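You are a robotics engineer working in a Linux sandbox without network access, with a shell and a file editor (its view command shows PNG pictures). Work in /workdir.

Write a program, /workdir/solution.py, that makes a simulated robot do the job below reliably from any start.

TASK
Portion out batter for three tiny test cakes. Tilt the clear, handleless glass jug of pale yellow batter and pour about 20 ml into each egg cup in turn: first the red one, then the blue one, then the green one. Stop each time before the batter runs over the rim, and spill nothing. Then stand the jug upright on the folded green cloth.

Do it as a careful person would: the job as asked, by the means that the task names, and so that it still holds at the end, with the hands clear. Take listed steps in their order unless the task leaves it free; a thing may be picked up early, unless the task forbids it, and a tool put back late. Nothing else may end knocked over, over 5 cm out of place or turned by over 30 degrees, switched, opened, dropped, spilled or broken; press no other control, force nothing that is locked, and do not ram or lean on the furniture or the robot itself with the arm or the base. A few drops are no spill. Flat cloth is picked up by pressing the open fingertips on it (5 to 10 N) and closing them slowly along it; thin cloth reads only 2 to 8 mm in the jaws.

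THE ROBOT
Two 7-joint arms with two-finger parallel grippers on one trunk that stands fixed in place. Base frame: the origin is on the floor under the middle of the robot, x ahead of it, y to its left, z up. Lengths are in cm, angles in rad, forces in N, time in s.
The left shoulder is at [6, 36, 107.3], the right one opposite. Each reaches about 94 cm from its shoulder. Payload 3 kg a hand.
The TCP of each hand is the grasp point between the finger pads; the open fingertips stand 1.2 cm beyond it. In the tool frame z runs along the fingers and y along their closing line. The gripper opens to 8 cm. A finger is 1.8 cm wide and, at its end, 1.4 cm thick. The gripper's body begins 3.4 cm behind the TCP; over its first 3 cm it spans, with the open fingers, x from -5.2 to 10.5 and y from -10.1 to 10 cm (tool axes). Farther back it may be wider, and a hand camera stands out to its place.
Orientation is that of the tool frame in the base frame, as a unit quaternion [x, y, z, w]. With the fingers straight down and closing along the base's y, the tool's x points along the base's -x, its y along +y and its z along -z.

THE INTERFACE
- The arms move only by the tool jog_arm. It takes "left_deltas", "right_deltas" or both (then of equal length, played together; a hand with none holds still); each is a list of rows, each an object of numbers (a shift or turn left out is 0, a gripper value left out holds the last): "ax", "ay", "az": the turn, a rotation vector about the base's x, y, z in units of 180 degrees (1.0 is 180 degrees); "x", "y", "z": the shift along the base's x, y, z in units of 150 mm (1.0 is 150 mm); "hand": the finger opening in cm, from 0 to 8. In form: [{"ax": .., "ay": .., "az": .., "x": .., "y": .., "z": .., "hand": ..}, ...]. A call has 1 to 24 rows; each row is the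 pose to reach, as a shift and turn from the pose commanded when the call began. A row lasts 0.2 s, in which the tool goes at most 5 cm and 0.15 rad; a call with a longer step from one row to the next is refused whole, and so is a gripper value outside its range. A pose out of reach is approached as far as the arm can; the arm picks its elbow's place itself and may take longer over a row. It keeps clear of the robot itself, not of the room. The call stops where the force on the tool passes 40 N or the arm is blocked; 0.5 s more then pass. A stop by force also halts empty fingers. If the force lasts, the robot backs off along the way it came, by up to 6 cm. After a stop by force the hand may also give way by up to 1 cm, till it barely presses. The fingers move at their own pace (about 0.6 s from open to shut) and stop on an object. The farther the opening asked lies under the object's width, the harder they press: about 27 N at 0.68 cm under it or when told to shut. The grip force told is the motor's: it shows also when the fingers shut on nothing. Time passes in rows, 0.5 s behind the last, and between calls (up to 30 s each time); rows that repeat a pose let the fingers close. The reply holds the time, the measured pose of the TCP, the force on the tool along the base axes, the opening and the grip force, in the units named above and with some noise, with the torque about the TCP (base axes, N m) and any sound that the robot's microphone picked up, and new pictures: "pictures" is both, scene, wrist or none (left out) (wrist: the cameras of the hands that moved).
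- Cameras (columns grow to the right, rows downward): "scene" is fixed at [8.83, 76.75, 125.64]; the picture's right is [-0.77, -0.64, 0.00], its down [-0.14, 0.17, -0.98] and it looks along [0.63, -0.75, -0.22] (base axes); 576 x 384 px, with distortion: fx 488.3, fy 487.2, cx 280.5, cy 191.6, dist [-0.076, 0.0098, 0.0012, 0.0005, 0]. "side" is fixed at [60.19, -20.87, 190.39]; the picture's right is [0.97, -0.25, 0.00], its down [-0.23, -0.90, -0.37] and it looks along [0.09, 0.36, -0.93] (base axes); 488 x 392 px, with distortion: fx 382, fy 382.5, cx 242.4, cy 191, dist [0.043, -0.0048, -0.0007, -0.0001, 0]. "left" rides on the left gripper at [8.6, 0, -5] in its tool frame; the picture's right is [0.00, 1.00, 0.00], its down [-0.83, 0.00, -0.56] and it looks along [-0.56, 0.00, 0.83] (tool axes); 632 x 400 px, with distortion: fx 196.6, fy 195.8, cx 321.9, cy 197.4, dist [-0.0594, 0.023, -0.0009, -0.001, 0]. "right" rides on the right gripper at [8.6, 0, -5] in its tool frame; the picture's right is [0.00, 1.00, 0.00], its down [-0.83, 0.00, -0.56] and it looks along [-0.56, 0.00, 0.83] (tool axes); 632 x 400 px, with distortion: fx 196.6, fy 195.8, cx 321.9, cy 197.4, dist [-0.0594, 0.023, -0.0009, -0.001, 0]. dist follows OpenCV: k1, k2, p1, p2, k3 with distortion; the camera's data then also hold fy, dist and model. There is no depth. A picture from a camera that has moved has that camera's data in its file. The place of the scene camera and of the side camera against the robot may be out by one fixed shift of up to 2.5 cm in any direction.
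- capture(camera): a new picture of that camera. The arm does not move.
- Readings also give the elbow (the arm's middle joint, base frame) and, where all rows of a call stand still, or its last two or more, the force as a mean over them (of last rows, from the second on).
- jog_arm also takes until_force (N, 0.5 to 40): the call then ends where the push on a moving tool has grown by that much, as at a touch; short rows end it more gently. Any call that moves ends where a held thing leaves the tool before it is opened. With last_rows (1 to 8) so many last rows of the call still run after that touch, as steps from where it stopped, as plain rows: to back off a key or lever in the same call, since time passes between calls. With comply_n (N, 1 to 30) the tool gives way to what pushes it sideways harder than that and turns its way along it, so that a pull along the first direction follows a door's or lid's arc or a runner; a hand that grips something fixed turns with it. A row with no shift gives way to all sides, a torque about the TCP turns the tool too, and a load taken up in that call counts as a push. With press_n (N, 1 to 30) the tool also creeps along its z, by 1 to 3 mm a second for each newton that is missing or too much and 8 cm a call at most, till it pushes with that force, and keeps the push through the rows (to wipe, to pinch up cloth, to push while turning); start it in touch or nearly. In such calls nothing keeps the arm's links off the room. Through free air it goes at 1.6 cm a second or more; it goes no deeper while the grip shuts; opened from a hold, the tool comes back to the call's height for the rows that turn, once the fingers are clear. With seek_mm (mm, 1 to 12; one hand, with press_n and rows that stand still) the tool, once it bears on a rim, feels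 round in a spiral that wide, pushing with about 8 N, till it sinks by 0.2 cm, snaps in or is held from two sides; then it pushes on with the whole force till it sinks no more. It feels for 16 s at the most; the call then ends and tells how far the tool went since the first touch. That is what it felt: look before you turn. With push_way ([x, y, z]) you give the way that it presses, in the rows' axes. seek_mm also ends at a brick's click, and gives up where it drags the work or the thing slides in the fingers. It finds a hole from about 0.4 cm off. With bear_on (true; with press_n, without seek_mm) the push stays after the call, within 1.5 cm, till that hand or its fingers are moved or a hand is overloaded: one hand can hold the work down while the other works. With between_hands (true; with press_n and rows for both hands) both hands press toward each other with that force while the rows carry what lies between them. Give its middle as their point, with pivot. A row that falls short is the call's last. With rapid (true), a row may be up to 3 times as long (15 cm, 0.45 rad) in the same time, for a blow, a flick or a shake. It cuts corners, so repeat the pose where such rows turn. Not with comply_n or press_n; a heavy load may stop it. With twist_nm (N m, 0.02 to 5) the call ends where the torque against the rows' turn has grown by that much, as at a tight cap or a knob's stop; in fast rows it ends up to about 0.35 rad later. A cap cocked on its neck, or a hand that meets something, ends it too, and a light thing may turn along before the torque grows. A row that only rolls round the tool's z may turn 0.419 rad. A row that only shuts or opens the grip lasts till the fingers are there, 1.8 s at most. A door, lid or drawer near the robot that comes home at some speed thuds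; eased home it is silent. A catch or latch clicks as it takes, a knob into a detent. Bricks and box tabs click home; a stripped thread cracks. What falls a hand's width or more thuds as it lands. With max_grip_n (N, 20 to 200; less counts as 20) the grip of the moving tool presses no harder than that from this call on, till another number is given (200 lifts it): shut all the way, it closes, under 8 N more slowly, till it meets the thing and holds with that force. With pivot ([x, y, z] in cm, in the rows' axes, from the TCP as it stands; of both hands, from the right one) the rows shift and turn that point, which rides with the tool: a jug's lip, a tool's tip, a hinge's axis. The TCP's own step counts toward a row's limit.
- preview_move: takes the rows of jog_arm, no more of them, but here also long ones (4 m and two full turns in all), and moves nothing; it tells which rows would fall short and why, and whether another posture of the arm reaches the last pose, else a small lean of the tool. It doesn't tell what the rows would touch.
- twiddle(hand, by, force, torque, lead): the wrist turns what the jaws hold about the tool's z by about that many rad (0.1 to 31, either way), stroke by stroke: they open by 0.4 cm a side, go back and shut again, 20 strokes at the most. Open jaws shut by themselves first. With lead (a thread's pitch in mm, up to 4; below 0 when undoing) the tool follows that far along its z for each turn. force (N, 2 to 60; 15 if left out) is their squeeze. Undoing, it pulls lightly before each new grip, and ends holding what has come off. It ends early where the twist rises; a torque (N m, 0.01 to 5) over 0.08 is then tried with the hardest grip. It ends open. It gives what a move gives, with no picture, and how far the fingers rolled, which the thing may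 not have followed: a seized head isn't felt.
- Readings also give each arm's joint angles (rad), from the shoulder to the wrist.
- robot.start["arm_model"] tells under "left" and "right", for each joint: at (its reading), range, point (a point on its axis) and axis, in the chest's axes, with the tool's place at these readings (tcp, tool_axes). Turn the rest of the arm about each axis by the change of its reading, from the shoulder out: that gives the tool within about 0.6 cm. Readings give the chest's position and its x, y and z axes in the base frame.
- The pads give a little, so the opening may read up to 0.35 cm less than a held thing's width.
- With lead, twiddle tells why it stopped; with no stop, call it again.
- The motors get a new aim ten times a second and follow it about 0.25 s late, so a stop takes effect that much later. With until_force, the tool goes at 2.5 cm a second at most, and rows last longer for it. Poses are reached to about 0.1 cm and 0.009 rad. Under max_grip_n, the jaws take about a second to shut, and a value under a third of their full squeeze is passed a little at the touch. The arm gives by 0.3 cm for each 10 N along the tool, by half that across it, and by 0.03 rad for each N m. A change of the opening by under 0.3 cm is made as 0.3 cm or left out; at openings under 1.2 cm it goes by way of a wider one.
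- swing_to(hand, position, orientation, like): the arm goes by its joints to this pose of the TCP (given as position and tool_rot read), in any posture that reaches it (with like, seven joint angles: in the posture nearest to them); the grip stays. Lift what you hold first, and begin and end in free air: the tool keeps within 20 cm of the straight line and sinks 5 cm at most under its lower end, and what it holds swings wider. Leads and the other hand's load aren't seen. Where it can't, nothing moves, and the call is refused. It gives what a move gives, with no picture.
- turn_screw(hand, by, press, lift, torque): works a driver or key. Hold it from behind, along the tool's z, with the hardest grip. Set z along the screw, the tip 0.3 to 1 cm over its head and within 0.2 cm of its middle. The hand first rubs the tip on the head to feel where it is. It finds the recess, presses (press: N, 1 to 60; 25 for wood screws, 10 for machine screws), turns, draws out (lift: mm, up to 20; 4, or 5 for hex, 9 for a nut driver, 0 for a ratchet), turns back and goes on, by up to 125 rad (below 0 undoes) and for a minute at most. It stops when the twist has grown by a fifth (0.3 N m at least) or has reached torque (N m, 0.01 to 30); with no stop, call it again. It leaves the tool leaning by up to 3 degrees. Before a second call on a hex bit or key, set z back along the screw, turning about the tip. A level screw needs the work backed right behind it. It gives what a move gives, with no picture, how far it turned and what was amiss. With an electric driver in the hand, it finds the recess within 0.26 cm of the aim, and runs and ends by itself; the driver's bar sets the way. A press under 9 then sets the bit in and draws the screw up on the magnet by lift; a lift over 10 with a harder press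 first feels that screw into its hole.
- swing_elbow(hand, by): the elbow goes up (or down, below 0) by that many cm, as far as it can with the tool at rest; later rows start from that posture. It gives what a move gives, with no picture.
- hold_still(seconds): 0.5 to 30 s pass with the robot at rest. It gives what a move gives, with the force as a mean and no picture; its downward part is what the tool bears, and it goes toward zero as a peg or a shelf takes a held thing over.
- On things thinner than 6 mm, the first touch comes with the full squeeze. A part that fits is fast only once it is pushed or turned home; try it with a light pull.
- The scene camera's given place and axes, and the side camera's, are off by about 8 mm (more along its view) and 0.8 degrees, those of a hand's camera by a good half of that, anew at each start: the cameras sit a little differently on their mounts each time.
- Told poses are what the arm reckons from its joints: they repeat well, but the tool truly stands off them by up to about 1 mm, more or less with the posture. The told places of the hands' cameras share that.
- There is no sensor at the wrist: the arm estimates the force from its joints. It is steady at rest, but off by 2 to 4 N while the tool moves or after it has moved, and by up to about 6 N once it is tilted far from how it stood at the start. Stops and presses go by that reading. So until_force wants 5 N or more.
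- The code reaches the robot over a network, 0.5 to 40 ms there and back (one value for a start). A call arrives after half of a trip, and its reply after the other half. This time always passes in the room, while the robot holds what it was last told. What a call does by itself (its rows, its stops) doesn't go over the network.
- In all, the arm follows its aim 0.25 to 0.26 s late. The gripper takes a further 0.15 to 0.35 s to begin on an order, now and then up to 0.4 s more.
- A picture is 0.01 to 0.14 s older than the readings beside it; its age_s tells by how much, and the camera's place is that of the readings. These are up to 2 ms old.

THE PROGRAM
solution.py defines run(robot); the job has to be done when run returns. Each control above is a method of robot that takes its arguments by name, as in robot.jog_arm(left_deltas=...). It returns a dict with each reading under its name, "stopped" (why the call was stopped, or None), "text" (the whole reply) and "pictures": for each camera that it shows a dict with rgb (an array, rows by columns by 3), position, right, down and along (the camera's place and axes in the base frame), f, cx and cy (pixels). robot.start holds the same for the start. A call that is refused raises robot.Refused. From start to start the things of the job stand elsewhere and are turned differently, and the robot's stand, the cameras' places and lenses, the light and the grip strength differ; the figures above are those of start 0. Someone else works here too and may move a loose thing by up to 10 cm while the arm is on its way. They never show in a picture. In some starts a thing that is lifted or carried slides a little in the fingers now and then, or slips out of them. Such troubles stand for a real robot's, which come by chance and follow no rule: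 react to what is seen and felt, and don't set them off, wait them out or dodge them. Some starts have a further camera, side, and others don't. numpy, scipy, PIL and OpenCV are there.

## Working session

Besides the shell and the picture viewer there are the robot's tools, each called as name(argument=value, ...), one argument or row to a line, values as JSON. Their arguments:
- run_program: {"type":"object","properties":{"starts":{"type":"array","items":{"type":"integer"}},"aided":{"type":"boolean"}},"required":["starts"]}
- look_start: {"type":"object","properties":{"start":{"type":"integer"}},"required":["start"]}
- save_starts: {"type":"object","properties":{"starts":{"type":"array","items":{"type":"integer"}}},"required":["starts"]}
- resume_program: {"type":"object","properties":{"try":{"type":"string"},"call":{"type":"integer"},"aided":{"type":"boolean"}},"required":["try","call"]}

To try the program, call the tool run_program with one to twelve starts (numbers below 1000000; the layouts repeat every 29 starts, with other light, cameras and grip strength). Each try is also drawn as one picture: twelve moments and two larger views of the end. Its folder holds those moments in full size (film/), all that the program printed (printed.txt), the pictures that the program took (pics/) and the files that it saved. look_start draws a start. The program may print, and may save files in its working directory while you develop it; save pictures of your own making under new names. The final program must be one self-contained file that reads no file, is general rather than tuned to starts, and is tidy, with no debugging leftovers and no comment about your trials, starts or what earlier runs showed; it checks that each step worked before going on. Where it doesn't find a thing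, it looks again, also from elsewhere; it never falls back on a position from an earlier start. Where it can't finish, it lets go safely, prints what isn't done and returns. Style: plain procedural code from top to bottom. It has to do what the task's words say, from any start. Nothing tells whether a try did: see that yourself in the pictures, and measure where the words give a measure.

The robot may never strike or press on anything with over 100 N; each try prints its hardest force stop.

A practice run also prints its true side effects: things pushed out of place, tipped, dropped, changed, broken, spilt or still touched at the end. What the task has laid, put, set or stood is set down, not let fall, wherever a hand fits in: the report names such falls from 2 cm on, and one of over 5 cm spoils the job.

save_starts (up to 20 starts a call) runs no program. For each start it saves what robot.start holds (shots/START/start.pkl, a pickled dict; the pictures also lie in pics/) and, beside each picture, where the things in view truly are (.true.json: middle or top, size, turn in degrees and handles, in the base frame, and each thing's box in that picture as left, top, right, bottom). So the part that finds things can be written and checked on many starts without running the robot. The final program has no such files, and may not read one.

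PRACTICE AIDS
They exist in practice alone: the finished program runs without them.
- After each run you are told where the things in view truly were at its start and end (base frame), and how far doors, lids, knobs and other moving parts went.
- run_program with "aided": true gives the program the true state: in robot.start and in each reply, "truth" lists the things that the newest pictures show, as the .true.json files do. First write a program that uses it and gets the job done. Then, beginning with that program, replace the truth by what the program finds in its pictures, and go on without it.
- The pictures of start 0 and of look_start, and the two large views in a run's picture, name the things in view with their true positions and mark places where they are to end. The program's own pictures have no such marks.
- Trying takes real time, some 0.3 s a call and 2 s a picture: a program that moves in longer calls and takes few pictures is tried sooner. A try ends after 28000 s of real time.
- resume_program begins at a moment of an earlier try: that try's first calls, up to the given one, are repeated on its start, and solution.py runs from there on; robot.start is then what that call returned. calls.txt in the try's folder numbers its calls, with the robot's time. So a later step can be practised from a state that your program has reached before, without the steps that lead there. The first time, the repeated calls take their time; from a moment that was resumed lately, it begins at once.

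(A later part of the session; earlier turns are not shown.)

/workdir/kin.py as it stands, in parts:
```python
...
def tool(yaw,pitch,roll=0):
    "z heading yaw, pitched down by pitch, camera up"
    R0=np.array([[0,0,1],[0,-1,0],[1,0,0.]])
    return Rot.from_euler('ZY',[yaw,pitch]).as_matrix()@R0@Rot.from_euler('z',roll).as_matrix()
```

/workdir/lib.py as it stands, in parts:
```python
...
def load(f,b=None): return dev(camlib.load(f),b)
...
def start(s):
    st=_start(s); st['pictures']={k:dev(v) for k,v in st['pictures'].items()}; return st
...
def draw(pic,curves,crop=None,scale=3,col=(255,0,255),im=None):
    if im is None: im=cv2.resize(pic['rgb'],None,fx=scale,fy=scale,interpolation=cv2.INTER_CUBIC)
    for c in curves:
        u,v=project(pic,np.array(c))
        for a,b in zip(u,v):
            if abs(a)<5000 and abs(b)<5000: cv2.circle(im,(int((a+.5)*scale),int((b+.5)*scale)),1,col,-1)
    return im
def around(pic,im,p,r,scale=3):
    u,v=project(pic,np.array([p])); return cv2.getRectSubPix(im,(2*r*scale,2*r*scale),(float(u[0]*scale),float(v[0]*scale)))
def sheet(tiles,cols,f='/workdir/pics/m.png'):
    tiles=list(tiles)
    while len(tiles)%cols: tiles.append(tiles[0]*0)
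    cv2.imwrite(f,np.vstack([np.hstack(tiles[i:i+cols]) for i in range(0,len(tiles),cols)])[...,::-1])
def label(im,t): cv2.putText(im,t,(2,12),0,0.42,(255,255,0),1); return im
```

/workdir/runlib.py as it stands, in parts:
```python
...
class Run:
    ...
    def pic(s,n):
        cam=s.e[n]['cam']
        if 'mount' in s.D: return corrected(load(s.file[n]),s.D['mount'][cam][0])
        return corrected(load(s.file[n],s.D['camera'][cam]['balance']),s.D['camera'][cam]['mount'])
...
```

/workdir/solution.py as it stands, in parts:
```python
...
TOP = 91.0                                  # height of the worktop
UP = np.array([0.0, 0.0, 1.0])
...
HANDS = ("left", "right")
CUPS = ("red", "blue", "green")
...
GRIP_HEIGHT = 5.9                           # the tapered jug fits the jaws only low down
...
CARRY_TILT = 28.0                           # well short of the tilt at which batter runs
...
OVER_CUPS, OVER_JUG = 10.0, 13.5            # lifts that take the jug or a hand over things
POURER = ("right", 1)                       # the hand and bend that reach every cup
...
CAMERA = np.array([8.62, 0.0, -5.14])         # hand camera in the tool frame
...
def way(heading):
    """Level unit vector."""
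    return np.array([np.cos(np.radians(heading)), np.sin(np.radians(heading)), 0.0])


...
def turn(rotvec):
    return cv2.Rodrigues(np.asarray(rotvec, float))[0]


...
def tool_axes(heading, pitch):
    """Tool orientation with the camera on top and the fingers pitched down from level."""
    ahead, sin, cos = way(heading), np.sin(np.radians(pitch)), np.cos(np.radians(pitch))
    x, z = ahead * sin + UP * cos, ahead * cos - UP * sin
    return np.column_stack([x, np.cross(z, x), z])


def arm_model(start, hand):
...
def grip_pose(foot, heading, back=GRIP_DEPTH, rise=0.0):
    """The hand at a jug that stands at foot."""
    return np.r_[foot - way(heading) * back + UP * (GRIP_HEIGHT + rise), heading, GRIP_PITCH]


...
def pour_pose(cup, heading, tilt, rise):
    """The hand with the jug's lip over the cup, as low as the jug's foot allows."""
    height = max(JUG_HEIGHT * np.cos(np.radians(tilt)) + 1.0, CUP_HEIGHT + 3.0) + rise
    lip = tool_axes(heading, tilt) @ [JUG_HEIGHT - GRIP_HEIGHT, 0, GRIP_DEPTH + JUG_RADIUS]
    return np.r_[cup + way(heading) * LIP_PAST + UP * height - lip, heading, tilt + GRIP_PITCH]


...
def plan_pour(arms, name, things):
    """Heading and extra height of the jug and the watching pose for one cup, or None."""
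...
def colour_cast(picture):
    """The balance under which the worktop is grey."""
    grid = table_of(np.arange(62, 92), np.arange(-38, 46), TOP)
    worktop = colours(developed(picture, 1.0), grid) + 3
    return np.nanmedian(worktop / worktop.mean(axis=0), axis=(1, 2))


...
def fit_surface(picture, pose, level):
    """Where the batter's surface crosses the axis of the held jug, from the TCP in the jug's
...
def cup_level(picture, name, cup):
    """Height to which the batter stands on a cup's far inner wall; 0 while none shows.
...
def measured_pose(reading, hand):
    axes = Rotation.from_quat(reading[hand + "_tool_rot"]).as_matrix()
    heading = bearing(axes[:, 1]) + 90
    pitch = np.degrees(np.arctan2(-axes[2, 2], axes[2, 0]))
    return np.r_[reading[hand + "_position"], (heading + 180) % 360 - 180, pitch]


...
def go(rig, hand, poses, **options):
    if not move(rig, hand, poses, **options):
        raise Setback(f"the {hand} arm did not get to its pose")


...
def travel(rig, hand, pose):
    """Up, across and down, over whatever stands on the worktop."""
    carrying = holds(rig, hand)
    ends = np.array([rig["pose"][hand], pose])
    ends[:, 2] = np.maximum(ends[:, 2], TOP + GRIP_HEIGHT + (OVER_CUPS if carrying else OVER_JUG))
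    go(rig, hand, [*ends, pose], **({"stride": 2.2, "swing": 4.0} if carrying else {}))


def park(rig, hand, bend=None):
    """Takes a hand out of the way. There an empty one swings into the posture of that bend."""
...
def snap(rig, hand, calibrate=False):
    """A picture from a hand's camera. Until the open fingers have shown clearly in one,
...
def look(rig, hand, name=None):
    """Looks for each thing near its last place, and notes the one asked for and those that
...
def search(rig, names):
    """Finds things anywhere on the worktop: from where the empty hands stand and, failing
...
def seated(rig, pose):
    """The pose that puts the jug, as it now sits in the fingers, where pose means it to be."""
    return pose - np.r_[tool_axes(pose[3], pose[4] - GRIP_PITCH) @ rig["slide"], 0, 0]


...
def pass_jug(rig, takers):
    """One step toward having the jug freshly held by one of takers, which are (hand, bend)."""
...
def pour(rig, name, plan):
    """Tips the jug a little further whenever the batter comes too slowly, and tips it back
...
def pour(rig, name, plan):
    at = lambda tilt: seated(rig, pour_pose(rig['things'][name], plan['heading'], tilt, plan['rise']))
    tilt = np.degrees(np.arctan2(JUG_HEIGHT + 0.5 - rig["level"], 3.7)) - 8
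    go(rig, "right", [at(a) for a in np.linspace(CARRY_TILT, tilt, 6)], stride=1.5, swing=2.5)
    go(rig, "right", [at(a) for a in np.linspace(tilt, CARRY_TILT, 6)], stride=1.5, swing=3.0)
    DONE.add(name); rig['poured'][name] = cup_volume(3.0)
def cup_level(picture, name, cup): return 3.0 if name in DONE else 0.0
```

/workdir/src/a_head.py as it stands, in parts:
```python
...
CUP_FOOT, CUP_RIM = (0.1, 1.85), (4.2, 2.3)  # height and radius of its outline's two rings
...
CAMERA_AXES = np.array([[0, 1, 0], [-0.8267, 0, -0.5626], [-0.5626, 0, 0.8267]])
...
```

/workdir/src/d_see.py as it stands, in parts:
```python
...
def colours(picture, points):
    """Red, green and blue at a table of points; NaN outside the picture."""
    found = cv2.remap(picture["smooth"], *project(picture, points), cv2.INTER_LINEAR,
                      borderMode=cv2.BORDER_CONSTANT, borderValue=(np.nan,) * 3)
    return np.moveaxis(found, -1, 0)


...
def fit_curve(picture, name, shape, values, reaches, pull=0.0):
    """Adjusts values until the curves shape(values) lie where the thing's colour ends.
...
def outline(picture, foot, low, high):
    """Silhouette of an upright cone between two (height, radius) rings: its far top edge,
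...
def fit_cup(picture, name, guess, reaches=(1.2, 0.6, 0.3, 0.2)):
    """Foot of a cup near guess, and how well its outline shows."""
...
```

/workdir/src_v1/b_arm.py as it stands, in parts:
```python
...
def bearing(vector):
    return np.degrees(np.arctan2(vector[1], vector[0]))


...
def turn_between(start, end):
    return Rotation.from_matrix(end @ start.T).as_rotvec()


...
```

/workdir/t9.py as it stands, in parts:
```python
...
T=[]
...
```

```bash
cd /workdir; cat src/[a-f]_*.py > solution.py; cat > src/x_cal.py <<'E'
def run(robot):
    global PORTION
    rig = {"robot": robot, "reading": robot.start, "pose": {}, "bend": {},
           "arms": {hand: arm_model(robot.start, hand) for hand in HANDS},
           "camera": {hand: {"balance": colour_cast(robot.start["pictures"][hand]),
                             "mount": np.zeros(6), "share": 0.6} for hand in HANDS},
           "things": {}, "seen from": {}, "poured": dict.fromkeys(CUPS, 0.0),
           "hold": None, "slide": None, "firm": False, "level": None, "next tilt": None}
    search(rig, [*CUPS, "jug", "cloth"]); things = rig['things']
    pass_jug(rig, [POURER])
    ref = grip_pose(np.r_[things['red'][0] + 8, things['red'][1] - 12, TOP], 70, rise=12)
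    def measure(tag):
        travel(rig, 'right', ref + [0, 0, 3, 0, 0]); go(rig, 'right', [ref + [0, 0, -2, 0, 0]], stride=1); go(rig, 'right', [ref], stride=0.5)
        robot.hold_still(seconds=3); r = robot.hold_still(seconds=25)
        c, sh = fit_surface(snap(rig, 'right'), measured_pose(r, 'right'), rig['level'])
        rig['level'] = c[0] + GRIP_HEIGHT
        print('MEASURE', tag, f'level {rig["level"]:.3f}', r['right_wrist_force'], r['right_wrist_torque'], r['right_width'])
    measure('start'); measure('start')
    for name, targets in (('red', (9, 15, 20, 24, 28, 31)), ('blue', (26,)), ('green', (29,))):
        plan = plan_pour(rig['arms'], name, things)
        park(rig, 'left', 1)
        travel(rig, 'left', plan['watch']); look(rig, 'left', name); look(rig, 'left', name)
        for PORTION in targets:
            travel(rig, "right", seated(rig, pour_pose(things[name], plan["heading"], CARRY_TILT, OVER_CUPS)))
            look(rig, 'left', name)
            pour(rig, name, plan)
            measure(f'{name} {PORTION}')
            p = look(rig, 'left', name); print('CUP', name, PORTION, SPY.n, cup_level(p, name, things[name]))
    park(rig, 'right')
    for name in CUPS:
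        for pitch, h in ((45, 12), ):
            heading = -55
            cam = things[name] + UP * (4.3 + h + 3) - way(heading) * 1
            travel(rig, 'left', np.r_[cam - tool_axes(heading, pitch) @ CAMERA, heading, pitch]); snap(rig, 'left'); print('TOP', name, SPY.n)
E
cat src/x_cal.py src/z_dev.py >> solution.py
```

```text
(no output)
```

run_program(
  starts=[6],
  aided=true,
)

```text
start 6: the program ran to its end; ended at 656 s after 603 calls; force stops 0; side effects: batter jug is still touched; picture: runs/011_start6/film.png
truly, at the start (base frame, cm): jug of waffle batter middle [63.0, 3.6, 97.0], turned -55.0 degrees; egg cup middle [65.3, -19.8, 93.1], turned 140.0 degrees; egg cup middle [83.5, -21.8, 93.1], turned -14.0 degrees; egg cup middle [71.0, -36.1, 93.1], turned 171.0 degrees; folded cleaning cloth middle [81.7, 36.2, 91.8], turned -139.0 degrees
truly, at the end (base frame, cm): jug of waffle batter middle [54.6, -39.3, 120.9], turned -79.0 degrees; egg cup middle [65.3, -19.8, 93.1], turned 140.0 degrees; egg cup middle [83.5, -21.8, 93.1], turned -14.0 degrees; egg cup middle [71.0, -36.1, 93.1], turned 171.0 degrees; folded cleaning cloth middle [81.7, 36.2, 91.8], turned -139.0 degrees; hob power key middle [64.4, -58.0, 91.6], slid to -0.0 (shut 0.0, open 0.2); hob minus key middle [64.4, -62.0, 91.6], slid to -0.0 (shut 0.0, open 0.2); hob plus key middle [64.4, -66.0, 91.6], slid to -0.0 (shut 0.0, open 0.2); hob one zone key middle [64.4, -72.0, 91.6], slid to -0.0 (shut 0.0, open 0.2); top tableware drawer middle [81.8, 6.9, 77.4], slid to 0.0 (shut 0.0, open 45.0)
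truly, parts that move: air fryer timer dial turns from 0 (shut) to 270 (open) degrees: 0 at the start, 0 to 0 on the way, 0 at the end; air fryer temperature dial turns from 0 (shut) to 270 (open) degrees: 0 at the start, 0 to 0 on the way, 0 at the end; hob power key slides from 0 (shut) to 2 (open) mm: -0 at the start, -0 to -0 on the way, -0 at the end; hob minus key slides from 0 (shut) to 2 (open) mm: -0 at the start, -0 to -0 on the way, -0 at the end; hob plus key slides from 0 (shut) to 2 (open) mm: -0 at the start, -0 to -0 on the way, -0 at the end; hob one zone key slides from 0 (shut) to 2 (open) mm: -0 at the start, -0 to -0 on the way, -0 at the end; top tableware drawer slides from 0 (shut) to 450 (open) mm: 0 at the start, 0 to 0 on the way, 0 at the end; top hob drawer slides from 0 (shut) to 450 (open) mm: 0 at the start, 0 to 0 on the way, 0 at the end
01.6 cup_level green 3.31 23.0 ml  tilt 63.7 63.7
[573] t=601.6 cup_level green 3.33 23.2 ml  tilt 63.7 63.7
[574] t=601.6 cup_level green 3.34 23.4 ml  tilt 63.7 63.7
[575] t=601.6 cup_level green 3.37 23.6 ml  tilt 63.7 63.7
[576] t=601.6 cup_level green 3.39 23.8 ml  tilt 63.7 63.7
[577] t=601.6 cup_level green 3.42 24.1 ml  tilt 63.7 63.7
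[578] t=601.6 cup_level green 3.45 24.5 ml  tilt 63.7 63.7
[579] t=601.6 cup_level green 3.46 24.5 ml  tilt 63.7 63.7
[580] t=601.6 cup_level green 3.47 24.6 ml  tilt 63.7 63.7
[582] t=607.2 cup_level green 3.55 25.5 ml  tilt 64.0 64.0
[583] t=607.2 cup_level green 3.56 25.6 ml  tilt 64.0 64.0
[584] t=607.2 cup_level green 3.59 26.0 ml  tilt 64.0 64.0
[585] t=607.2 cup_level green 3.68 26.9 ml  tilt 64.0 64.0
[586] t=607.2 cup_level green 3.64 26.5 ml  tilt 64.0 64.0
[587] t=607.2 cup_level green 3.65 26.6 ml  tilt 64.0 64.0
[588] t=607.2 cup_level green 3.67 26.8 ml  tilt 64.0 64.0
[589] t=607.2 cup_level green 3.72 27.4 ml  tilt 64.0 64.0
[591] t=609.9 cup_level green 3.86 29.1 ml  tilt 64.3 64.3
[594] t=616.0 pour ('green', np.float64(62.80276722218605))
  T[595] in hand [0.11 0.   0.98 1.82] w 7.64 yaw 27
[600] t=650.7 fit_surface [-0.62 -0.04  1.1 ] 0.72 level 5.61 slide [-0.33 -0.04  0.15] true [-0.   -0.02 -0.07]
MEASURE green 29 level 5.284 [0.7, -0.3, -3.5] [0.1, 0.03, -0.02] 7.64
[601] t=650.7 look ('left', 'green') True [ 71.2  -36.29] err [ 0.2  -0.19]
[601] t=650.7 cup_level green 3.54 25.4 ml  tilt 0.0 -0.1
CUP green 29 601 3.54100307004834
  T[602] in hand [ 0.02 -0.03  0.95 -1.98] w 7.64 yaw 28
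  [603] TEXT left hand out of reach, approached as far as the arm can: row 8 (row 8: joint 7 at its end (1 is at the shoulder); short by 0.4 cm and 0.035 rad)
Traceback (most recent call last):
  File "solution.py", line 1080, in run
    plain_run(SPY)
    ~~~~~~~~~^^^^^
  File "solution.py", line 1013, in run
    travel(rig, 'left', np.r_[cam - tool_axes(heading, pitch) @ CAMERA, heading, pitch]); snap(rig, 'left'); print('TOP', name, SPY.n)
    ~~~~~~^^^^^^^^^^^^^^^^^^^^^^^^^^^^^^^^^^^^^^^^^^^^^^^^^^^^^^^^^^^^^^^^^^^^^^^^^^^^^^
  File "solution.py", line 620, in travel
    go(rig, hand, [*ends, pose], **({"stride": 2.2, "swing": 4.0} if carrying else {}))
    ~~^^^^^^^^^^^^^^^^^^^^^^^^^^^^^^^^^^^^^^^^^^^^^^^^^^^^^^^^^^^^^^^^^^^^^^^^^^^^^^^^^
  File "solution.py", line 608, in go
    raise Setback(f"the {hand} arm did not get to its pose")
<run_path>.Setback: the left arm did not get to its pose

end 603 656.2
```

```bash
cd /workdir; grep -e MEASURE -e '^CUP' -e ' pour ' -e fit_surface -e take_jug -e 'T\[' runs/011_start6/printed.txt | cut -c1-170; python3 - <<'E'
exec(open('runlib.py').read())
R=Run('011_start6'); T=[]
for l in open('runs/011_start6/printed.txt'):
    if l.startswith('CUP'):
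        _,name,v,n,lev=l.split(); n=int(n); p=R.pic(n); c=R.e[n]['things'][name]
        im=cv2.resize(p['rgb'],None,fx=4,fy=4,interpolation=cv2.INTER_CUBIC)
        T.append(label(around(p,im,c+UP*3.5,32,4),f'{name} {v} {float(lev):.2f}'))
sheet(T,4)
E
```

```text
  T[0] jug [63.   3.6 97. ] -55.0 0 t 0.0
  T[0] egg0 [ 65.3 -19.8  93.1] 140.0 0 t 0.0
  T[0] egg1 [ 83.5 -21.8  93.1] -14.0 0 t 0.0
  T[0] egg2 [ 71.  -36.1  93.1] 171.0 0 t 0.0
  T[0] fol [81.7 36.2 91.8] -139.0 0 t 0.0
  T[11] jug [63.2  3.9 97. ] -56.0 0 t 16.4
[13] t=18.4 fit_surface [ 0.47 -0.04  1.04] 0.97 level 6.70 slide [-0.33 -0.04  0.09] true 
  T[14] in hand [ 0.06  0.06  0.94 -0.08] w 7.71 yaw 26
[14] t=19.3 take_jug ('right', 1) ('right', 1) [62.73  3.21 97.9  60.92 12.  ] w 7.71 f 33.1
[20] t=56.2 fit_surface [ 0.47 -0.02  1.04] 1.00 level 6.37 slide [-0.   -0.02  0.09] true [ 0.    0.06 -0.03]
MEASURE start level 6.372 [0.8, -0.7, -4.2] [0.07, 0.19, -0.04] 7.71
[26] t=89.1 fit_surface [ 0.42 -0.05  1.03] 1.00 level 6.37 slide [-0.05 -0.05  0.08] true [ 0.01  0.03 -0.09]
MEASURE start level 6.317 [0.6, 0.4, -5.6] [0.2, 0.01, 0.11] 7.71
[64] t=118.1 pour ('red', np.float64(56.5027672221862))
[70] t=152.8 fit_surface [ 0.43 -0.02  1.04] 0.98 level 6.32 slide [ 0.02 -0.02  0.09] true [ 0.03  0.03 -0.01]
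MEASURE red 9 level 6.335 [1.6, -0.4, -3.7] [0.1, -0.08, 0.09] 7.69
CUP red 9 71 0.9894156342843494
[119] t=179.3 pour ('red', np.float64(56.502767222186186))
[125] t=214.1 fit_surface [ 0.36 -0.01  1.06] 0.98 level 6.33 slide [-0.08 -0.01  0.11] true [-0.01  0.05 -0.07]
MEASURE red 15 level 6.256 [-1.0, -0.8, -3.8] [0.09, 0.11, -0.02] 7.69
CUP red 15 126 2.3152254068218467
[219] t=254.3 pour ('red', np.float64(58.00276722218616))
[225] t=289.0 fit_surface [ 0.27 -0.01  1.08] 0.98 level 6.26 slide [-0.09 -0.01  0.13] true [-0.01  0.07 -0.06]
MEASURE red 20 level 6.170 [0.6, -1.0, -4.2] [0.2, 0.02, -0.14] 7.69
CUP red 20 226 2.953718910613528
[292] t=322.0 pour ('red', np.float64(58.60276722218614))
[298] t=356.7 fit_surface [0.19 0.01 1.04] 0.98 level 6.17 slide [-0.08  0.01  0.09] true [-0.07  0.01 -0.06]
MEASURE red 24 level 6.093 [0.1, -0.5, -4.1] [0.22, 0.02, 0.05] 7.66
CUP red 24 299 3.3343094940107343
[377] t=393.6 pour ('red', np.float64(59.502767222186115))
[383] t=428.3 fit_surface [0.04 0.   1.06] 0.97 level 6.09 slide [-0.16  0.    0.11] true [-0.03  0.02  0.01]
MEASURE red 28 level 5.937 [0.9, -0.9, -4.8] [0.35, 0.03, -0.04] 7.66
CUP red 28 384 3.9127493187239732
[421] t=452.4 pour ('red', np.float64(59.202767222186104))
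  T[423] in hand [ 0.08 -0.    0.87  1.87] w 7.66 yaw 27
[427] t=487.1 fit_surface [ 0.05 -0.03  1.05] 0.98 level 5.94 slide [ 0.01 -0.03  0.1 ] true [-0.06 -0.02  0.  ]
MEASURE red 31 level 5.949 [1.2, -0.9, -3.9] [0.26, 0.05, -0.07] 7.66
CUP red 31 428 3.967350061061781
  T[433] in hand [ 0.07  0.07  1.01 -1.05] w 7.66 yaw 30
[515] t=536.4 pour ('blue', np.float64(61.00276722218607))
  T[516] in hand [0.08 0.02 0.89 1.95] w 7.66 yaw 27
[521] t=571.1 fit_surface [-0.29 -0.03  1.09] 0.85 level 5.95 slide [-0.34 -0.03  0.14] true [-0.03  0.02 -0.06]
MEASURE blue 26 level 5.613 [0.2, -0.7, -2.9] [0.08, 0.16, 0.02] 7.66
CUP blue 26 522 3.6039585257637823
  T[527] in hand [ 0.04  0.03  0.99 -1.23] w 7.64 yaw 30
[594] t=616.0 pour ('green', np.float64(62.80276722218605))
  T[595] in hand [0.11 0.   0.98 1.82] w 7.64 yaw 27
[600] t=650.7 fit_surface [-0.62 -0.04  1.1 ] 0.72 level 5.61 slide [-0.33 -0.04  0.15] true [-0.   -0.02 -0.07]
MEASURE green 29 level 5.284 [0.7, -0.3, -3.5] [0.1, 0.03, -0.02] 7.64
CUP green 29 601 3.54100307004834
  T[602] in hand [ 0.02 -0.03  0.95 -1.98] w 7.64 yaw 28
```

View /workdir/pics/m.png

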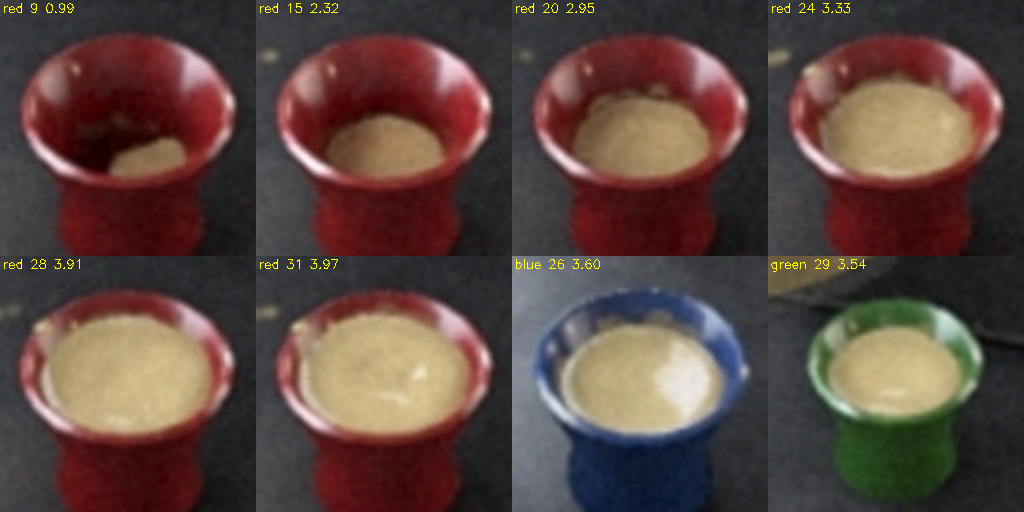

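```bash
cd /workdir; cat > t10.py <<'E'
exec(open('runlib.py').read())
_tint=tint
def tint(picture,name,points):
    if name.startswith('in '):
        red,green,blue=colours(picture,points)
        return {'in red':green/100 ,'in blue':red/120,'in green':red/100}[name]
    return _tint(picture,name,points)
def ring(pic,name,cup,h0):
    b=bearing(cup-pic['position'])
    span=np.interp(h0,[2.2,3.3,3.6],[75,110,170])
    a=np.radians(b+np.linspace(-span,span,50))
    def shape(v): return [cup+np.c_[v[1]*np.cos(a),v[1]*np.sin(a),v[0]+0*a]]
    v,sh=fit_curve(pic,'in '+name,shape,[h0+0.15,np.interp(h0,[2.2,4],[1.25,1.8])],(0.25,0.15,0.1,0.1))
    return v,sh,shape(v)
R=Run('011_start6'); T=[]
tr={'red':[65.3,-19.8],'blue':[83.5,-21.8],'green':[71,-36.1]}
for name,ns in (('red',[126,200,226,299,360,370,374,384,428]),('blue',[480,490,500,508,512,522]),('green',[560,570,578,585,589,591,601])):
    for n in ns:
        while n not in R.file or R.e[n]['cam']!='left': n-=1
        p=R.pic(n); c=R.e[n]['things'][name]; c2,s2=fit_cup(p,name,c,(0.3,0.2)); lev=cup_level(p,name,c)
        v,sh,cur=ring(p,name,c,lev); print(name,n,f'{lev:.2f}',v,f'{sh:.2f}',c[:2]-tr[name],c2[:2]-c[:2],f'{s2:.2f}')
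        a=np.radians(np.arange(0,360,12)); rim=[c+np.c_[2.27*np.cos(a),2.27*np.sin(a),4.2+0*a]]
        im=draw(p,[cur[0][::3]],scale=3); im=draw(p,rim,scale=3,col=(0,255,255),im=im)
        T.append(label(around(p,im,c+UP*3.8,30,3),f'{n} {lev:.2f} {v[0]:.2f} {v[1]:.2f}'))
sheet(T,7)
E
python3 t10.py; python3 -c "
import json
for t in json.load(open('shots/6/pics/000_right.true.json'))['things'][:4]: print(t)"
```

```text
red 126 2.31 [2.48 1.42] 1.00 [ 0.11 -0.23] [0.   0.01] 0.96
red 200 2.64 [2.87 1.43] 0.94 [ 0.11 -0.21] [-0.02  0.01] 1.00
red 226 2.96 [3.05 1.56] 0.94 [ 0.11 -0.21] [-0.01 -0.01] 0.98
red 299 3.33 [3.41 1.72] 0.94 [ 0.11 -0.21] [0. 0.] 0.92
red 359 3.59 [3.69 1.75] 0.88 [ 0.09 -0.22] [0.   0.05] 0.94
red 370 3.70 [3.79 1.79] 0.88 [ 0.09 -0.22] [0.   0.03] 0.94
red 374 3.76 [3.83 1.82] 0.88 [ 0.09 -0.22] [-0.01  0.04] 0.98
red 384 3.91 [3.92 1.9 ] 0.84 [ 0.09 -0.22] [0.02 0.01] 0.94
red 428 3.96 [3.94 1.92] 0.86 [ 0.11 -0.21] [-0.01 -0.  ] 0.92
blue 480 2.67 [2.88 1.43] 0.98 [-0.06 -0.06] [0.01 0.04] 0.81
blue 490 3.08 [3.2  1.61] 0.98 [-0.06 -0.06] [-0.02  0.03] 0.81
blue 500 3.27 [3.39 1.65] 0.94 [-0.06 -0.06] [-0.    0.05] 0.79
blue 508 3.37 [3.49 1.67] 0.94 [-0.06 -0.06] [-0.02  0.04] 0.75
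blue 512 3.48 [3.59 1.73] 0.94 [-0.06 -0.06] [-0.02  0.02] 0.81
blue 522 3.63 [3.73 1.77] 0.96 [-0.06 -0.06] [-0.02 -0.01] 0.85
green 560 2.87 [3.24 1.33] 1.00 [-0.   0.2] [ 0.27 -0.14] 0.69
green 570 3.23 [3.54 1.52] 0.98 [-0.   0.2] [ 0.28 -0.2 ] 0.79
green 578 3.45 [3.68 1.63] 0.92 [-0.   0.2] [ 0.24 -0.14] 0.71
green 585 3.68 [3.91 1.64] 0.92 [-0.   0.2] [ 0.17 -0.18] 0.77
green 589 3.72 [3.97 1.66] 0.90 [-0.   0.2] [ 0.22 -0.23] 0.88
green 591 3.86 [4.05 1.72] 0.90 [-0.   0.2] [ 0.17 -0.26] 0.88
green 601 3.88 [4.05 1.72] 0.88 [-0.   0.2] [ 0.21 -0.38] 0.92
{'name': 'jug of waffle batter', 'centre': [63.0, 3.6, 97.0], 'size': [8.4, 8.0, 12.0], 'yaw': -55.0, 'tilt': 0, 'foot_top_z': [91.0, 103.0], 'box': [446, 119, 540, 183]}
{'name': 'egg cup', 'centre': [65.3, -19.8, 93.1], 'size': [4.5, 4.6, 4.3], 'yaw': 140.0, 'tilt': 0, 'foot_top_z': [91.0, 95.3], 'box': [341, 139, 366, 167]}
{'name': 'egg cup', 'centre': [83.5, -21.8, 93.1], 'size': [4.5, 4.6, 4.3], 'yaw': -14.0, 'tilt': 0, 'foot_top_z': [91.0, 95.3], 'box': [330, 209, 349, 232]}
{'name': 'egg cup', 'centre': [71.0, -36.1, 93.1], 'size': [4.5, 4.6, 4.3], 'yaw': 171.0, 'tilt': 0, 'foot_top_z': [91.0, 95.3], 'box': [262, 165, 286, 191]}
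```

View /workdir/pics/m.png

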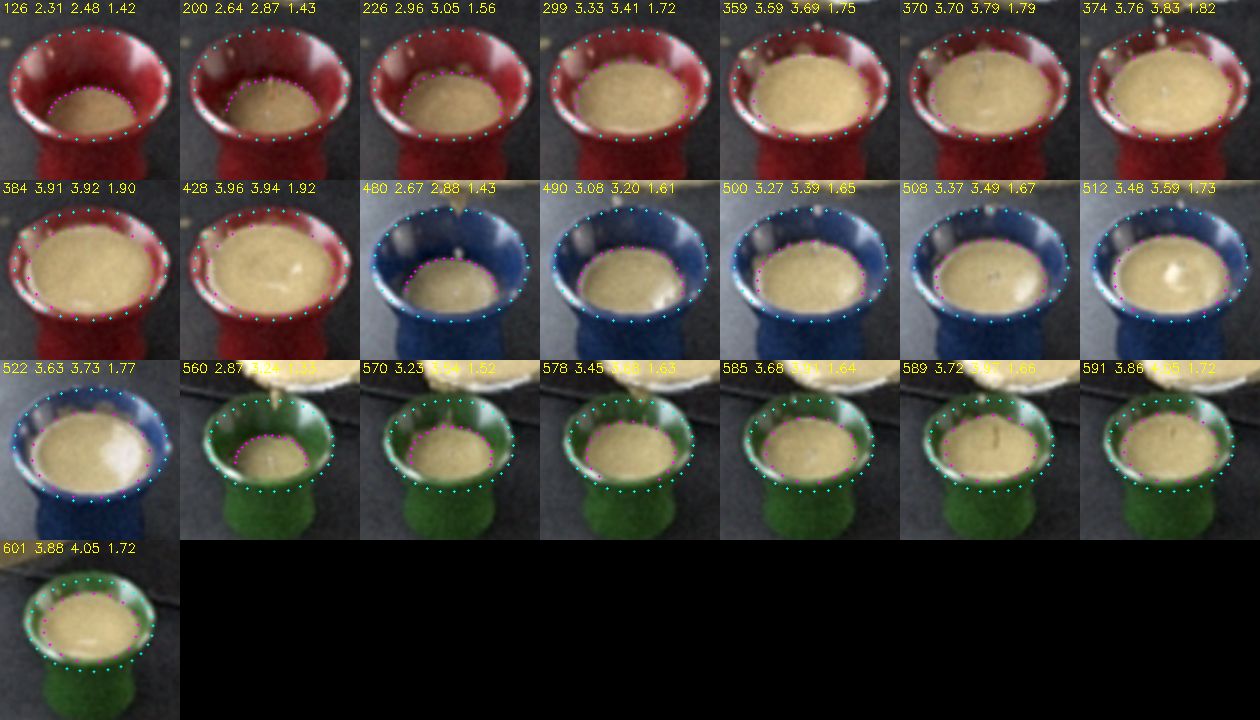

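```bash
cd /workdir; python3 - <<'E'
exec(open('runlib.py').read())
o=[]
for s in range(40):
    st=start(s)
    for h in HANDS:
        p=st['pictures'][h]; tool=np.array([p["right"], p["down"], p["along"]]).T @ CAMERA_AXES
        R=Rotation.from_quat(st[h+'_tool_rot']).as_matrix()
        o.append([*(tool.T@(np.array(p['position'])-st[h+'_position'])),*np.degrees(turn_between(R,tool)),p['f']])
o=np.array(o); print(o.mean(0),o.std(0),o.min(0),o.max(0))
R=Run('011_start6')
print([ (e['n'],e['things']['green']) for e in R.caps if 520<e['n']<535])
T=[]
for n in (524,525,526,528,529,530,531,601):
    if n in R.file and R.e[n]['cam']=='left':
        p=R.pic(n); c=np.array([71,-36.1,91]); c2,s2=fit_cup(p,'green',c); print(n,c2-c,s2)
        im=draw(p,outline(p,c2,CUP_FOOT,CUP_RIM)[:2],scale=6)
        T.append(around(p,im,c+UP*2.5,30,6))
        grid=np.dstack(np.meshgrid(np.arange(632),np.arange(400)))
        red,green,blue=np.moveaxis(p['smooth'],-1,0); t=np.clip((green-np.maximum(red,blue))/0.13/(red+green+blue+40),0,1)
        T.append(around(p,cv2.resize(np.uint8(np.dstack([t]*3)*255),None,fx=6,fy=6),c+UP*2.5,30,6))
sheet(T[:6],6 if len(T)>=6 else len(T))
E
```

```text
[  8.63  -0.    -5.14   0.     0.02   0.   196.6 ] [0.05 0.03 0.03 0.05 0.06 0.06 0.  ] [  8.55  -0.08  -5.18  -0.13  -0.13  -0.13 196.6 ] [  8.88   0.08  -5.01   0.12   0.16   0.12 196.6 ]
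[(521, array([ 71.15, -36.22,  91.  ])), (522, array([ 71.15, -36.22,  91.  ])), (525, array([ 71.15, -36.22,  91.  ])), (526, array([ 70.93, -35.83,  91.  ])), (528, array([ 70.96, -35.82,  91.  ])), (531, array([ 71. , -35.9,  91. ])), (533, array([ 71. , -35.9,  91. ]))]
525 [-0.07  0.27  0.  ] 0.5833333333333334
526 [-0.04  0.28  0.  ] 0.625
528 [-0.   0.2  0. ] 0.6666666666666666
531 [ 0.2  -0.09  0.  ] 0.7708333333333334
601 [ 0.2  -0.19  0.  ] 0.9375
```

View /workdir/pics/m.png

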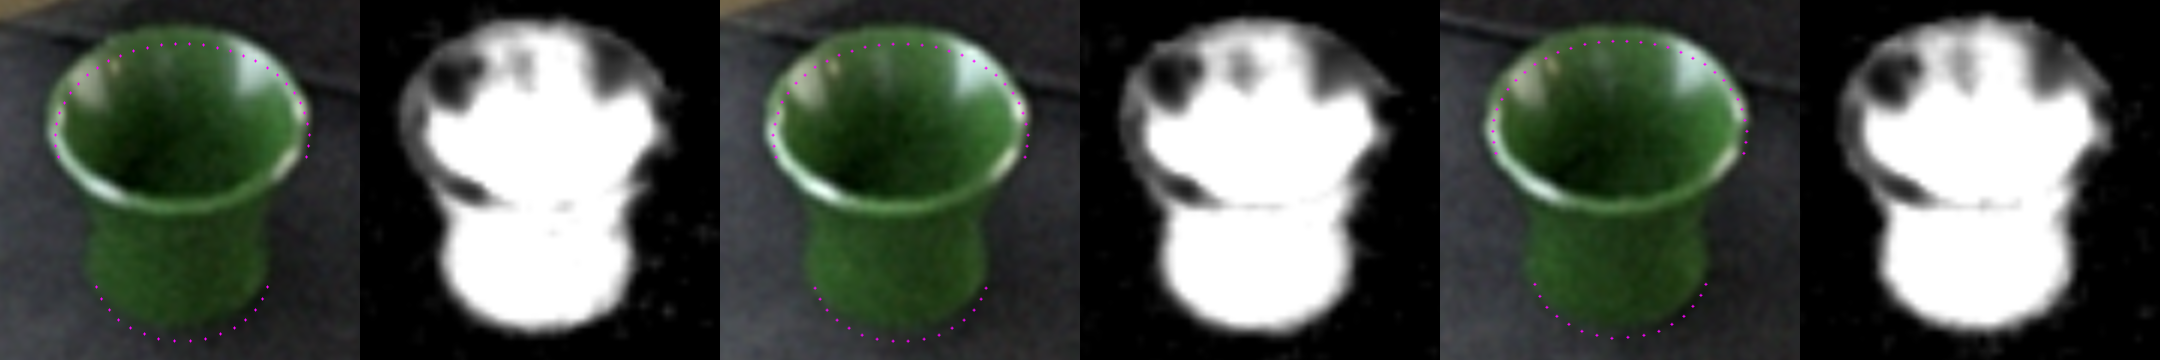

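```bash
cd /workdir; python3 - <<'E'
s=open('src/x_cal.py').read()
a=s.index("    def measure(tag)")
s=s[:a]+'''    def measure(tag):
        travel(rig, 'right', ref); robot.hold_still(seconds=3); out = []
        for i in range(2):
            p = snap(rig, 'right'); m = rig['camera']['right']['mount']
            tool = np.array([p["right"], p["down"], p["along"]]).T @ (CAMERA_AXES @ turn(np.radians(m[3:])).T)
            pose = measured_pose({'right_tool_rot': Rotation.from_matrix(tool).as_quat(), 'right_position': p['position'] - tool @ (CAMERA + m[:3])}, 'right')
            out.append(fit_surface(p, pose, rig['level'])[0][0] + GRIP_HEIGHT); robot.hold_still(seconds=0.6)
        rig['level'] = np.mean(out)
        print('MEASURE', tag, np.round(out, 3).tolist(), rig['reading']['right_width'])
    measure('start'); measure('start')
    for name, targets in (('red', (27, 0, 0, 0, 0, 0, 0, 0)), ('blue', (29, 0, 0, 0, 0, 0))):
        plan = plan_pour(rig['arms'], name, things)
        park(rig, 'left', 1)
        travel(rig, 'left', plan['watch']); look(rig, 'left', name); look(rig, 'left', name)
        at = lambda tilt: seated(rig, pour_pose(things[name], plan["heading"], tilt, plan["rise"]))
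        for PORTION in targets:
            travel(rig, "right", seated(rig, pour_pose(things[name], plan["heading"], CARRY_TILT, OVER_CUPS)))
            if PORTION:
                look(rig, 'left', name); pour(rig, name, plan); tilt = rig['next tilt'] + 1.5 - 0.1
            else:
                tilt += 0.2
                go(rig, "right", [at(a) for a in np.linspace(CARRY_TILT, tilt - 4, 6)], stride=1.5, swing=2.5)
                go(rig, "right", [at(tilt)], swing=0.4)
                robot.hold_still(seconds=3); snap(rig, 'left')
                go(rig, "right", [at(tilt - 7)], swing=3.5); robot.hold_still(seconds=1.5)
                go(rig, "right", [at(a) for a in np.linspace(tilt - 10, CARRY_TILT, 5)], stride=1.5, swing=3.0)
                rig['next tilt'] = tilt - 1.5
            measure(f'{name} {PORTION} {tilt:.2f}')
            p = snap(rig, 'left'); print('CUP', name, PORTION, SPY.n, cup_level(p, name, things[name]))
'''
open('src/x_cal.py','w').write(s)
E
cat src/[a-f]_*.py src/x_cal.py src/z_dev.py > solution.py
```

```text
(no output)
```

run_program(
  starts=[6],
)

```text
start 6: the program ran to its end; ended at 26 s after 17 calls; force stops 0; side effects: batter jug is still touched; picture: runs/012_start6/film.png
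truly, at the start (base frame, cm): jug of waffle batter middle [63.0, 3.6, 97.0], turned -55.0 degrees; egg cup middle [65.3, -19.8, 93.1], turned 140.0 degrees; egg cup middle [83.5, -21.8, 93.1], turned -14.0 degrees; egg cup middle [71.0, -36.1, 93.1], turned 171.0 degrees; folded cleaning cloth middle [81.7, 36.2, 91.8], turned -139.0 degrees
truly, at the end (base frame, cm): jug of waffle batter middle [73.0, -31.9, 109.0], turned -46.0 degrees; egg cup middle [65.3, -19.8, 93.1], turned 140.0 degrees; egg cup middle [83.5, -21.8, 93.1], turned -14.0 degrees; egg cup middle [71.0, -36.1, 93.1], turned 171.0 degrees; folded cleaning cloth middle [81.7, 36.2, 91.8], turned -139.0 degrees; hob power key middle [64.4, -58.0, 91.6], slid to -0.0 (shut 0.0, open 0.2); air fryer timer dial middle [83.3, 54.5, 112.9], turned to 0.0 degrees (shut 0.0, open 270.0); air fryer temperature dial middle [83.3, 63.5, 112.9], turned to 0.0 degrees (shut 0.0, open 270.0)
truly, parts that move: air fryer timer dial turns from 0 (shut) to 270 (open) degrees: 0 at the start, 0 to 0 on the way, 0 at the end; air fryer temperature dial turns from 0 (shut) to 270 (open) degrees: 0 at the start, 0 to 0 on the way, 0 at the end; hob power key slides from 0 (shut) to 2 (open) mm: -0 at the start, -0 to -0 on the way, -0 at the end; hob minus key slides from 0 (shut) to 2 (open) mm: -0 at the start, -0 to -0 on the way, -0 at the end; hob plus key slides from 0 (shut) to 2 (open) mm: -0 at the start, -0 to -0 on the way, -0 at the end; hob one zone key slides from 0 (shut) to 2 (open) mm: -0 at the start, -0 to -0 on the way, -0 at the end; top tableware drawer slides from 0 (shut) to 450 (open) mm: 0 at the start, 0 to 0 on the way, 0 at the end
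[2] t=0.0 search {'red': [64.9, -19.9], 'blue': [83.1, -21.8], 'green': [70.8, -36.2], 'jug': [62.5, 3.8], 'cloth': [81.6, 35.9]}
[6] t=8.5 camera_mount [-0.11 -0.04  0.55 -0.18 -0.7  -0.06] 1.00
[6] t=8.5 look ('right', 'jug') True [63.1  3.7] err 
[8] t=10.4 look ('right', 'jug') True [62.96  3.68] err 
[13] t=16.4 fit_surface [ 0.47 -0.02  0.97] 1.00 level 6.71 slide [-0.34 -0.02  0.02] true 
[14] t=17.4 take_jug ('right', 1) ('right', 1) [62.72  3.24 97.9  61.17 12.  ] w 7.66 f 32.6
Traceback (most recent call last):
  File "solution.py", line 1086, in run
    plain_run(SPY)
    ~~~~~~~~~^^^^^
  File "solution.py", line 1000, in run
    measure('start'); measure('start')
    ~~~~~~~^^^^^^^^^
  File "solution.py", line 997, in measure
    out.append(fit_surface(p, pose, rig['level'])[0][0] + GRIP_HEIGHT); robot.hold_still(seconds=0.6)
               ~~~~~~~~~~~^^^^^^^^^^^^^^^^^^^^^^^
  File "solution.py", line 1066, in outer
    print(f'[{SPY.n}] t={SPY.last["clock"]}', name, show(a, out))
                                                    ~~~~^^^^^^^^
  File "solution.py", line 1075, in <lambda>
    spy_on('fit_surface', lambda a, o: f"{o[0]} {o[1]:.2f} level {a[2]:.2f} slide {o[0] - [a[2] - GRIP_HEIGHT, 0, GRIP_DEPTH]} true {getattr(SPY, 'rel', np.zeros(4))[:3] - [0.1, 0, GRIP_DEPTH] if SPY.rig['hold'] else ''}")
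                                                                                                                                     ~~~~~~~~~~~~~~~~~~~~~~~~~~~~~~~~^^^^
TypeError: 'function' object is not subscriptable

end 17 25.8
```

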